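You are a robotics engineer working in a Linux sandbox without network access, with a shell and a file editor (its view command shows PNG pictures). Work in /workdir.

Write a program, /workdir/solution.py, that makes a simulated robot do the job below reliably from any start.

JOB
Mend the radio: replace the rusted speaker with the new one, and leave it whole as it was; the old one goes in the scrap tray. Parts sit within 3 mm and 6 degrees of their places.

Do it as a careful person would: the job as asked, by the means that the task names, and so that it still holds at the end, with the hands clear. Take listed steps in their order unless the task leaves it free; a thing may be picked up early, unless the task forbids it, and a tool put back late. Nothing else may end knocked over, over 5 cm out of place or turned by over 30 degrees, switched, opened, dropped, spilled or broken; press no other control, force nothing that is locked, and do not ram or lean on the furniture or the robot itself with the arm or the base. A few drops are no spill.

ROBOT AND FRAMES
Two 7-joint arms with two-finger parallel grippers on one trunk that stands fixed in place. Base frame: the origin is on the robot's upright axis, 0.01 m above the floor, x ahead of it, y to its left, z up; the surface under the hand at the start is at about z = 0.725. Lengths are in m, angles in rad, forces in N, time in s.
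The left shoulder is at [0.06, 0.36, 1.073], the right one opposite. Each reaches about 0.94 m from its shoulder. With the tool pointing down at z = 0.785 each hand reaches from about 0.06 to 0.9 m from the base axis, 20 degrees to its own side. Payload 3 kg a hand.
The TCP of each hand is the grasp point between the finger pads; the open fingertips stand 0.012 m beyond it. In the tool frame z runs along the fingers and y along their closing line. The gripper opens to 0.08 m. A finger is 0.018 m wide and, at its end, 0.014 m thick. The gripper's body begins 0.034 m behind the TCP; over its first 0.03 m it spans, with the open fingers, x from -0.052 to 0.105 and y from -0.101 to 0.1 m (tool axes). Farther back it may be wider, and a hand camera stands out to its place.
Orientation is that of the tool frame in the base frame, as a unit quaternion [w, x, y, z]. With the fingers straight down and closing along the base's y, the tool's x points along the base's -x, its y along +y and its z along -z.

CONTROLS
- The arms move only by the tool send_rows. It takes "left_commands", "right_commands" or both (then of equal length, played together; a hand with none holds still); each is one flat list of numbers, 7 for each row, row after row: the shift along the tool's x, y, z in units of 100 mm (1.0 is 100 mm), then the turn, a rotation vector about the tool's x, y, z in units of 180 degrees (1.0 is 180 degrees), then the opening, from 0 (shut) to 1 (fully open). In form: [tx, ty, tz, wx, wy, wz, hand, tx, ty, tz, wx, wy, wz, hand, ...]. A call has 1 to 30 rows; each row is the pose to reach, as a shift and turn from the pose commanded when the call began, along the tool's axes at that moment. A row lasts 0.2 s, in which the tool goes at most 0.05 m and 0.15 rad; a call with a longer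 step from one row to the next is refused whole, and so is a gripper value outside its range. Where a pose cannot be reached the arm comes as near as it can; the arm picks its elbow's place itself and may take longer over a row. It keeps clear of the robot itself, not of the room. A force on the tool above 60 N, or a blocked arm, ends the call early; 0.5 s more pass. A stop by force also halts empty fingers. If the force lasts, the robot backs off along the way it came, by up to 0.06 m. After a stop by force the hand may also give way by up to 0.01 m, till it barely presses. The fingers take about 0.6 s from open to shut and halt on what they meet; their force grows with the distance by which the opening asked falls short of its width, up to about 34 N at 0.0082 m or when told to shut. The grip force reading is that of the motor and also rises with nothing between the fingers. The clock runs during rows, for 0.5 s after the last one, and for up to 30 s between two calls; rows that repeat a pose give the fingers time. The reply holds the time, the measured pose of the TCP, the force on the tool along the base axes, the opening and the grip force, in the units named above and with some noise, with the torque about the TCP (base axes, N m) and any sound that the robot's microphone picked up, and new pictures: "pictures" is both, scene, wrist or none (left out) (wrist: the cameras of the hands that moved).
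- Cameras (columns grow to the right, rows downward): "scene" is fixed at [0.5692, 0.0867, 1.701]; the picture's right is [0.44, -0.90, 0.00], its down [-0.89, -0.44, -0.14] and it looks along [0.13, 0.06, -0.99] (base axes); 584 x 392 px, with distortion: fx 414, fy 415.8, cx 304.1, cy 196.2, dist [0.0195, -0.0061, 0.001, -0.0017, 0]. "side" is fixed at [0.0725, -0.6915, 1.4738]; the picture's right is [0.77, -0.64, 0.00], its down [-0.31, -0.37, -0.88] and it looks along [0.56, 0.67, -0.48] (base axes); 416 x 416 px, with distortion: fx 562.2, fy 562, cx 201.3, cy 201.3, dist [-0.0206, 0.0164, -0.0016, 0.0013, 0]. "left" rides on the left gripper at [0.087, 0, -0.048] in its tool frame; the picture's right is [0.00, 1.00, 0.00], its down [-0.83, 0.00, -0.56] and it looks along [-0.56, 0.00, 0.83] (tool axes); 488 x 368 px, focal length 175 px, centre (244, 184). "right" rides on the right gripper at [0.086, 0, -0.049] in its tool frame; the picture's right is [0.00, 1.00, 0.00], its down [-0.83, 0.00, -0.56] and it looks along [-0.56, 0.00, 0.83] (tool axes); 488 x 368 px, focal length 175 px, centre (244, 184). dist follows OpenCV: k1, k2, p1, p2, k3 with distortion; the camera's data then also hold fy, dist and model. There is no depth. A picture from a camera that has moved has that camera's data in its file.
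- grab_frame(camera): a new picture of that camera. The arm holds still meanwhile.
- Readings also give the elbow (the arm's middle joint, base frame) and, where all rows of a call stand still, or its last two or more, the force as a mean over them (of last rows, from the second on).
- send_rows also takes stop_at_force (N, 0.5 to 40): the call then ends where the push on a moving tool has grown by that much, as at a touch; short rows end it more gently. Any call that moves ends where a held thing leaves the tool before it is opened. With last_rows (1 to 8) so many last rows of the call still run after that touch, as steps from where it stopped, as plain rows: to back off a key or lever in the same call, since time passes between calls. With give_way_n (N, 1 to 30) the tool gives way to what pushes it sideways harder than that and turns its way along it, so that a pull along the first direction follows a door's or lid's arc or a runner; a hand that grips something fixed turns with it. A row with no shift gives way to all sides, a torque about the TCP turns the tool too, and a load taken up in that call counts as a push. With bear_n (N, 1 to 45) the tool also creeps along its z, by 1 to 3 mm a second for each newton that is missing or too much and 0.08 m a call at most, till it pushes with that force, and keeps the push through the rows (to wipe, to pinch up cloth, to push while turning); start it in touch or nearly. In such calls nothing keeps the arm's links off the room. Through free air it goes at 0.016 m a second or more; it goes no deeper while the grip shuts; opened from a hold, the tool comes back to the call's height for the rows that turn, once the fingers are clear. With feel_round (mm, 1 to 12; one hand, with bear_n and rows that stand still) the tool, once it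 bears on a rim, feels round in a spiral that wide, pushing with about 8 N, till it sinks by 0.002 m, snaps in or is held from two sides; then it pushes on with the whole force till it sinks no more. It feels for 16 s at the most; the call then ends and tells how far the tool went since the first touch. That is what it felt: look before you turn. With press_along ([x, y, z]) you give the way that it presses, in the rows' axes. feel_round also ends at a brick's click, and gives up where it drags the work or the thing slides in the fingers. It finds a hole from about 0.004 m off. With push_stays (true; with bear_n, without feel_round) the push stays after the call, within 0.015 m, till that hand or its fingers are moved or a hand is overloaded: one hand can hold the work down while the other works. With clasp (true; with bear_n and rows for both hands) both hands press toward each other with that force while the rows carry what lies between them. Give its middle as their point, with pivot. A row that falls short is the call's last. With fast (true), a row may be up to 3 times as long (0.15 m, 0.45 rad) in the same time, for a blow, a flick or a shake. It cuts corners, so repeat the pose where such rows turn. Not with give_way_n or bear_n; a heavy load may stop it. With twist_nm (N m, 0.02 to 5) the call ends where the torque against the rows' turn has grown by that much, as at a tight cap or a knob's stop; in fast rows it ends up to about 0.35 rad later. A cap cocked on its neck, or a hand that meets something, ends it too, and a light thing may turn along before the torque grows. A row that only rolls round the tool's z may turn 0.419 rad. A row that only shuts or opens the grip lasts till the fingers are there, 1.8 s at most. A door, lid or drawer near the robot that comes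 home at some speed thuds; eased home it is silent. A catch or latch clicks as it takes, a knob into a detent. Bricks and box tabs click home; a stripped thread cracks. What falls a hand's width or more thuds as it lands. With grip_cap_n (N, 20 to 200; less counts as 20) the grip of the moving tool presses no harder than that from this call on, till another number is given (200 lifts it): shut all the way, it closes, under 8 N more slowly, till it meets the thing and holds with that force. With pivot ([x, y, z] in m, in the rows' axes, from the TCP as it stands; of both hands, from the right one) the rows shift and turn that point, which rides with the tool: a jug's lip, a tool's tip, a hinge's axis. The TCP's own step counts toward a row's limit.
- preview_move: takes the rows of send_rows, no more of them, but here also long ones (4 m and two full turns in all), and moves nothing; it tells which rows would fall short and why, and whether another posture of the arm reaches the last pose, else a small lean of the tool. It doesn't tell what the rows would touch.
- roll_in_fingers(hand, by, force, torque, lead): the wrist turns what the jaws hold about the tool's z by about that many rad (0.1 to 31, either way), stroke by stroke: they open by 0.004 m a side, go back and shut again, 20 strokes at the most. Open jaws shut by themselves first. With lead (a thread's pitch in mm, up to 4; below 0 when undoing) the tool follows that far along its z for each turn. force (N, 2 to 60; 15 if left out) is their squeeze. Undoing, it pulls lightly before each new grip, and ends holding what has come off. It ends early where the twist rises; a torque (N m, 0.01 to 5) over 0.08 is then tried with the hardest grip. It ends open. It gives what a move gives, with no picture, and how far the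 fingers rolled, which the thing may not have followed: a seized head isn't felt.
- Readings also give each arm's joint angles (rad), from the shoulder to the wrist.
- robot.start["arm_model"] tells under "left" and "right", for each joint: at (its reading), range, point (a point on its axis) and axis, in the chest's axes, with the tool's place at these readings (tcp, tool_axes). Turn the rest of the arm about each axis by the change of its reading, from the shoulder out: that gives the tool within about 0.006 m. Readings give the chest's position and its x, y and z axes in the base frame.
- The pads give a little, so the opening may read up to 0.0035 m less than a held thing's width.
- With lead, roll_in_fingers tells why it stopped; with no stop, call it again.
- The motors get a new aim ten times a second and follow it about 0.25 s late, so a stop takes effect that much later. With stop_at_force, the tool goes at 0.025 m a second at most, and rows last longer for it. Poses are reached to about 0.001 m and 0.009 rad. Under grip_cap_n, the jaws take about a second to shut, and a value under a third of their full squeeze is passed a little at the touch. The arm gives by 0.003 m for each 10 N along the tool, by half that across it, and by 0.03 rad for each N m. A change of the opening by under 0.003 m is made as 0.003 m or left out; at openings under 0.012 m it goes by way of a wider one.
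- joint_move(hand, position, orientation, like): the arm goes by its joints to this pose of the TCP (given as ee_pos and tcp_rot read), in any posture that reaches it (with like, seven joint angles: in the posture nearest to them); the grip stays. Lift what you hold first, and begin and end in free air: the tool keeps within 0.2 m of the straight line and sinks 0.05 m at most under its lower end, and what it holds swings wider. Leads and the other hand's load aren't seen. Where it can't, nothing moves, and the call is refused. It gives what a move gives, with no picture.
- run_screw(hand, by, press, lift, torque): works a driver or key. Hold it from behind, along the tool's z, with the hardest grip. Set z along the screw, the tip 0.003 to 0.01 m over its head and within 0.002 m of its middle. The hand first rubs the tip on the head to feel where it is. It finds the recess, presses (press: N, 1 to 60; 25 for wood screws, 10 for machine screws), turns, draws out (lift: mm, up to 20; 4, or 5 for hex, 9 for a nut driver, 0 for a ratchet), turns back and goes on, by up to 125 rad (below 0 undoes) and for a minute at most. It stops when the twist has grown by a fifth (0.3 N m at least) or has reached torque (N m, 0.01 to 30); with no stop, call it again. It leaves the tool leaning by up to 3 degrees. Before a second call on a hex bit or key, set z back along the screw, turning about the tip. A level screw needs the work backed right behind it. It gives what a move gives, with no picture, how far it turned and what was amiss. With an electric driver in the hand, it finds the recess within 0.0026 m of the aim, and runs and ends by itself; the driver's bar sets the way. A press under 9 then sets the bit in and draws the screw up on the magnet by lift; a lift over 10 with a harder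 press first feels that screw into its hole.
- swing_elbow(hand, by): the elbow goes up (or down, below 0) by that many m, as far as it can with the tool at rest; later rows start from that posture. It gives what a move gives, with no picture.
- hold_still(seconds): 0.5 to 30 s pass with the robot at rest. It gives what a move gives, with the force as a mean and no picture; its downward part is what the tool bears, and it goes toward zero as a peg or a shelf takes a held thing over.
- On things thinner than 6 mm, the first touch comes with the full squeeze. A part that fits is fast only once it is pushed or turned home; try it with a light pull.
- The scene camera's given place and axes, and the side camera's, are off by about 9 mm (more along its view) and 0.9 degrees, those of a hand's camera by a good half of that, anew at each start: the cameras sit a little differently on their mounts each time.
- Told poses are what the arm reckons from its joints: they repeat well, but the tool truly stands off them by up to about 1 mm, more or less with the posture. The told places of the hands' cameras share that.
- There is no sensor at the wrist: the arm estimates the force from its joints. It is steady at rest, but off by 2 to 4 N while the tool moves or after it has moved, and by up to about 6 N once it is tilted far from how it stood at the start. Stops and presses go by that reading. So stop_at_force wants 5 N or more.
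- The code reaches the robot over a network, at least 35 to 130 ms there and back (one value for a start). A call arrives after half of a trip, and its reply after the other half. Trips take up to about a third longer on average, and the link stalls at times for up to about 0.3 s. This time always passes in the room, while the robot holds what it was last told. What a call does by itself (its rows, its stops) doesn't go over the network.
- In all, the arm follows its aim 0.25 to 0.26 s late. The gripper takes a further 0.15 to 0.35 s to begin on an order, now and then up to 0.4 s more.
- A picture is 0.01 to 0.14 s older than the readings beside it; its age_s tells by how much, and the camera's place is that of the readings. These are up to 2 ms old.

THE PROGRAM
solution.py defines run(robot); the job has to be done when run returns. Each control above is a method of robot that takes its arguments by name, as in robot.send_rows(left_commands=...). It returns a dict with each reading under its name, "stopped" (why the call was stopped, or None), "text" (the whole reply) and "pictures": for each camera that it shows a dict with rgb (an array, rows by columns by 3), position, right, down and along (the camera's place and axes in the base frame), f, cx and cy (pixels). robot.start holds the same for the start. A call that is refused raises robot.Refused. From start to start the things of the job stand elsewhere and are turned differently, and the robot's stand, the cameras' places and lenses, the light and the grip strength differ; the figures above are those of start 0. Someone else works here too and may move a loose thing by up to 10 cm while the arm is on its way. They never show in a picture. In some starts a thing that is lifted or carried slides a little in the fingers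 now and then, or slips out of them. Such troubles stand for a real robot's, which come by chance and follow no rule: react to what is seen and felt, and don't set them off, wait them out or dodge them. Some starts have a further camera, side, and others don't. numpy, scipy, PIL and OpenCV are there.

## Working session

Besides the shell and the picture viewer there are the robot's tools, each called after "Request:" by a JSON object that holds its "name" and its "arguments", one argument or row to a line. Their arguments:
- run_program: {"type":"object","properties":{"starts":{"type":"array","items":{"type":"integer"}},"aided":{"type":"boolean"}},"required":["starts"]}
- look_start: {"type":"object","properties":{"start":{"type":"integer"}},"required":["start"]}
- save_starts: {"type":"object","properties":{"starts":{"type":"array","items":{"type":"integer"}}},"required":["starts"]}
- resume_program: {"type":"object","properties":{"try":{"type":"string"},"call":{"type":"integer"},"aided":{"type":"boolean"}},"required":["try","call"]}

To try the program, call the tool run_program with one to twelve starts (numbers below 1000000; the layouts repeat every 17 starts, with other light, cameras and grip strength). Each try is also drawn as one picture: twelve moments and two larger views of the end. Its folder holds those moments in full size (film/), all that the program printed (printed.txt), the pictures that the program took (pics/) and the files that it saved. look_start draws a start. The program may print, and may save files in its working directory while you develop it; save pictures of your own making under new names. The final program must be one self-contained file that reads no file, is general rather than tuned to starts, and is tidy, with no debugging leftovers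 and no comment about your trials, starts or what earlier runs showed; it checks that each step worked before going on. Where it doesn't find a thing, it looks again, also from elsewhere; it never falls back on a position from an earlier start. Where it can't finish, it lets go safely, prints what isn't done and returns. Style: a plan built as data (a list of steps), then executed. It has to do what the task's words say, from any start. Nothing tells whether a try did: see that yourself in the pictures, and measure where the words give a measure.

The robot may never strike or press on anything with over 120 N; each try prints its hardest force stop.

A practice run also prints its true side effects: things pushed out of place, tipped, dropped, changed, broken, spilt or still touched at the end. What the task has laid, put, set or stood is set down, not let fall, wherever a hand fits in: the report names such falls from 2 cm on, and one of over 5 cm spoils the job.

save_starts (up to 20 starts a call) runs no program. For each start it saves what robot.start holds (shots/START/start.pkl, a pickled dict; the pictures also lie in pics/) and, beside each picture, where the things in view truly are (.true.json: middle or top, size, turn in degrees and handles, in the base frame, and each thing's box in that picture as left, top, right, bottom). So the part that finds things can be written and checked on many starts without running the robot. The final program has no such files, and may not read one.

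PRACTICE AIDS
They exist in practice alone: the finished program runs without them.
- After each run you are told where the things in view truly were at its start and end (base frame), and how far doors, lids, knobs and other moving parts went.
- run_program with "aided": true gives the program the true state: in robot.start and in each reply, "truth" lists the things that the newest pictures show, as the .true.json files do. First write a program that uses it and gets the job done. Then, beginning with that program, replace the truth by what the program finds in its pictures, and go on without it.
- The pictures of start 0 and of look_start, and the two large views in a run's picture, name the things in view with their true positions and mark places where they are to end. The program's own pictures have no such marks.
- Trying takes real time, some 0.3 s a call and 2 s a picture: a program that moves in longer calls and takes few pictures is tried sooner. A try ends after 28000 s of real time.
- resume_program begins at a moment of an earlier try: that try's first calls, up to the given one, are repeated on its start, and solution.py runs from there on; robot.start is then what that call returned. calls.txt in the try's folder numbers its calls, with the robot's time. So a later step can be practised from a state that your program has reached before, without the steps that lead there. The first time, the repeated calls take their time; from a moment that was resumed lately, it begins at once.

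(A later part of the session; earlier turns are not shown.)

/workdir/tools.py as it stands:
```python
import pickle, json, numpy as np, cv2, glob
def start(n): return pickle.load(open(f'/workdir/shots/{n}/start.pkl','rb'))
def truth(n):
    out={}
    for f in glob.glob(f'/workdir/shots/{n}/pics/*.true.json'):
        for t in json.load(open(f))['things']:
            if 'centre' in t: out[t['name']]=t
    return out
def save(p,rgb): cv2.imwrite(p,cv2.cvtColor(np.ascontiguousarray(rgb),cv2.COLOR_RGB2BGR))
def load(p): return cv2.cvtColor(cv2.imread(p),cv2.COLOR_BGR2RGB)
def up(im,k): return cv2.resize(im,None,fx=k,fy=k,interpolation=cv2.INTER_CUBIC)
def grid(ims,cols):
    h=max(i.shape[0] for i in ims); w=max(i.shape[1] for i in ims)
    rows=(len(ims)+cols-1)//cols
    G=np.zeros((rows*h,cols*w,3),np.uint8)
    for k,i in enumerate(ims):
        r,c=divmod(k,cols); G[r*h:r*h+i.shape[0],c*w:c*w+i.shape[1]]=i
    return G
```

View /workdir/tmp/a.png

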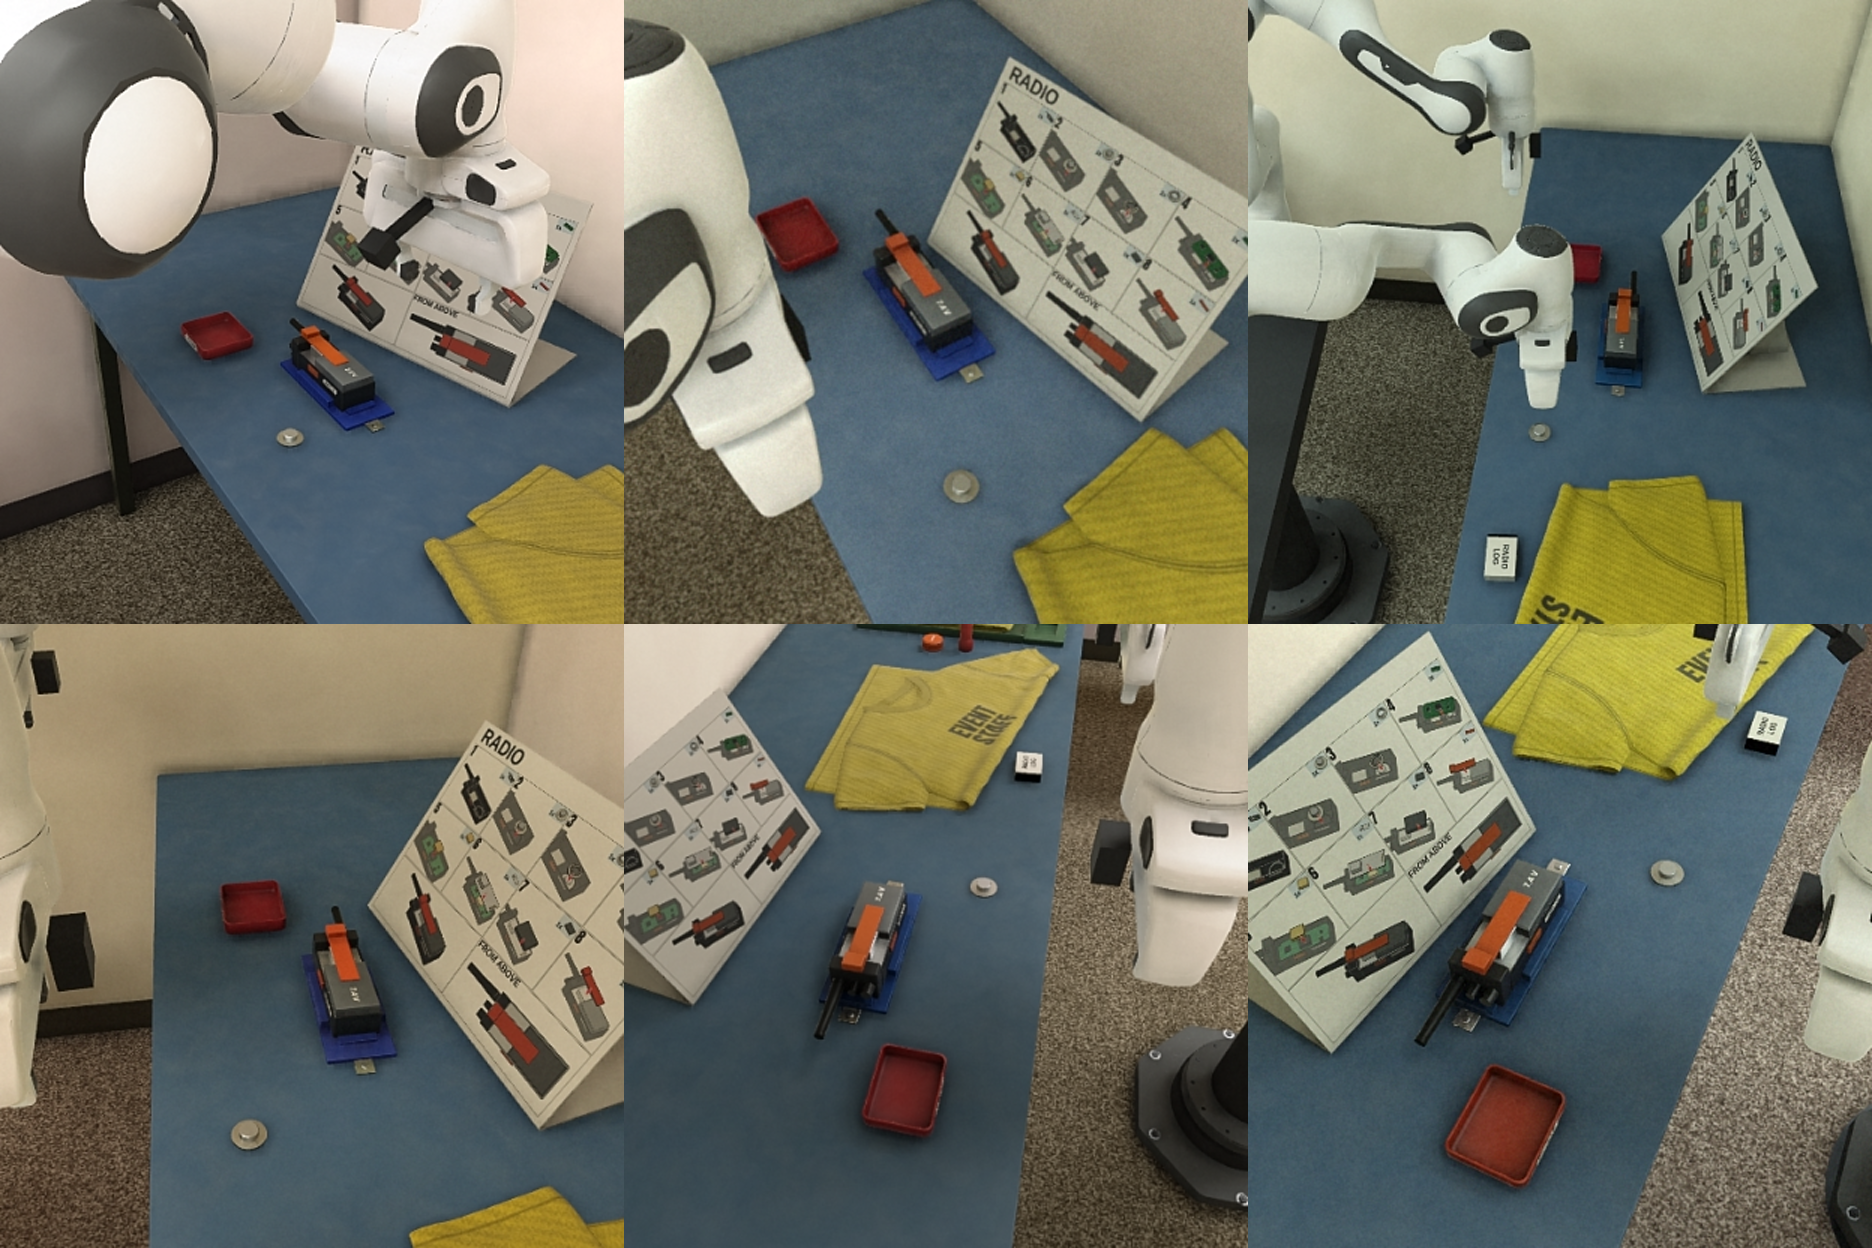

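View /workdir/tmp/b.png

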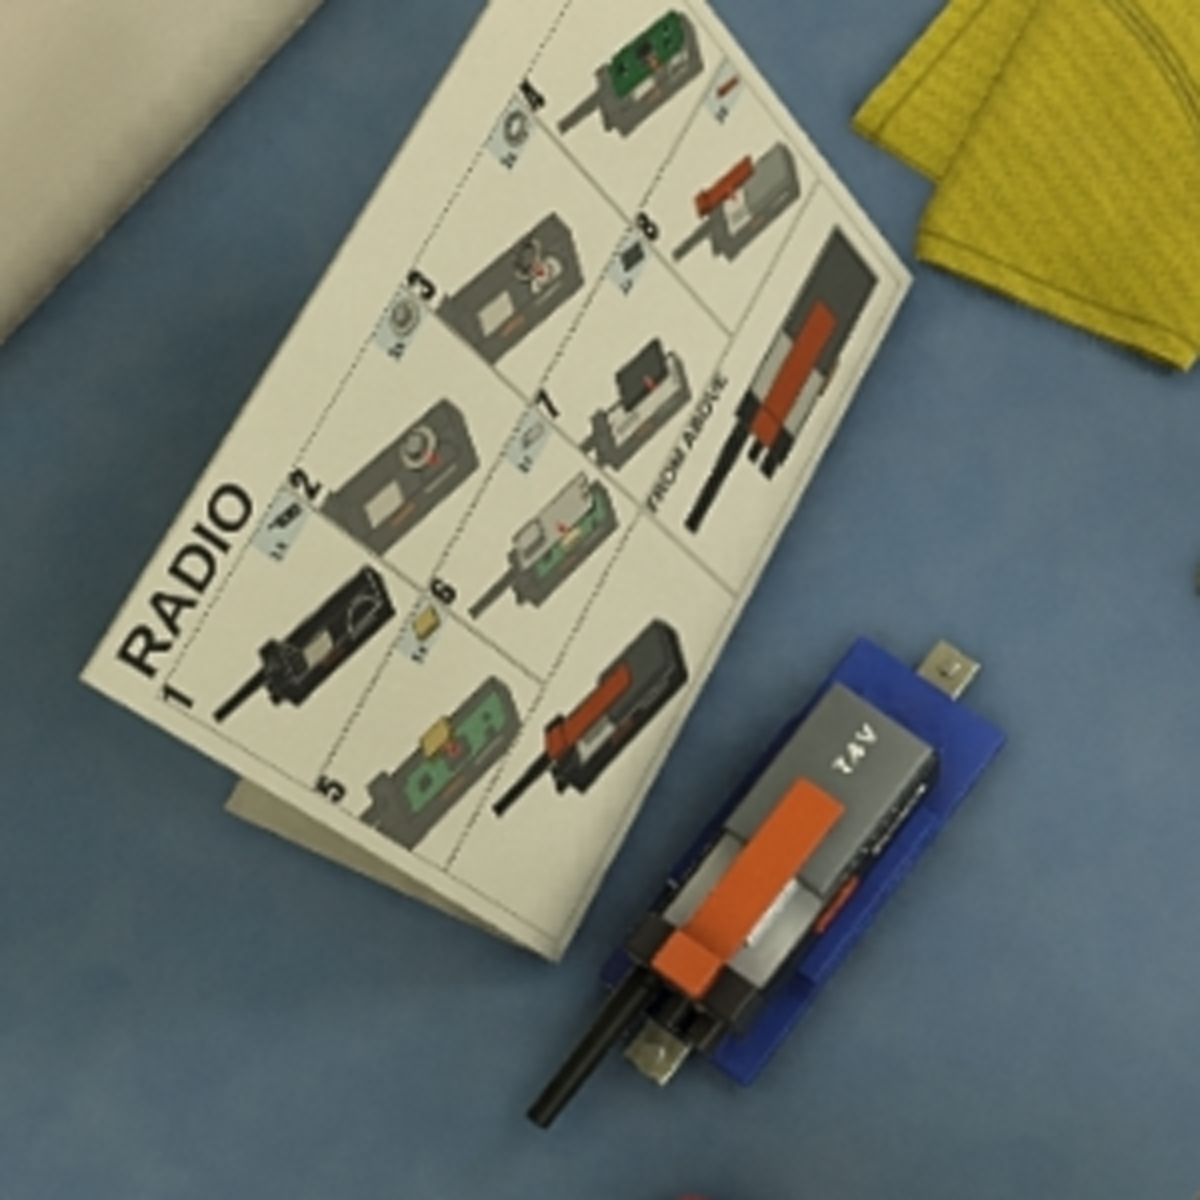

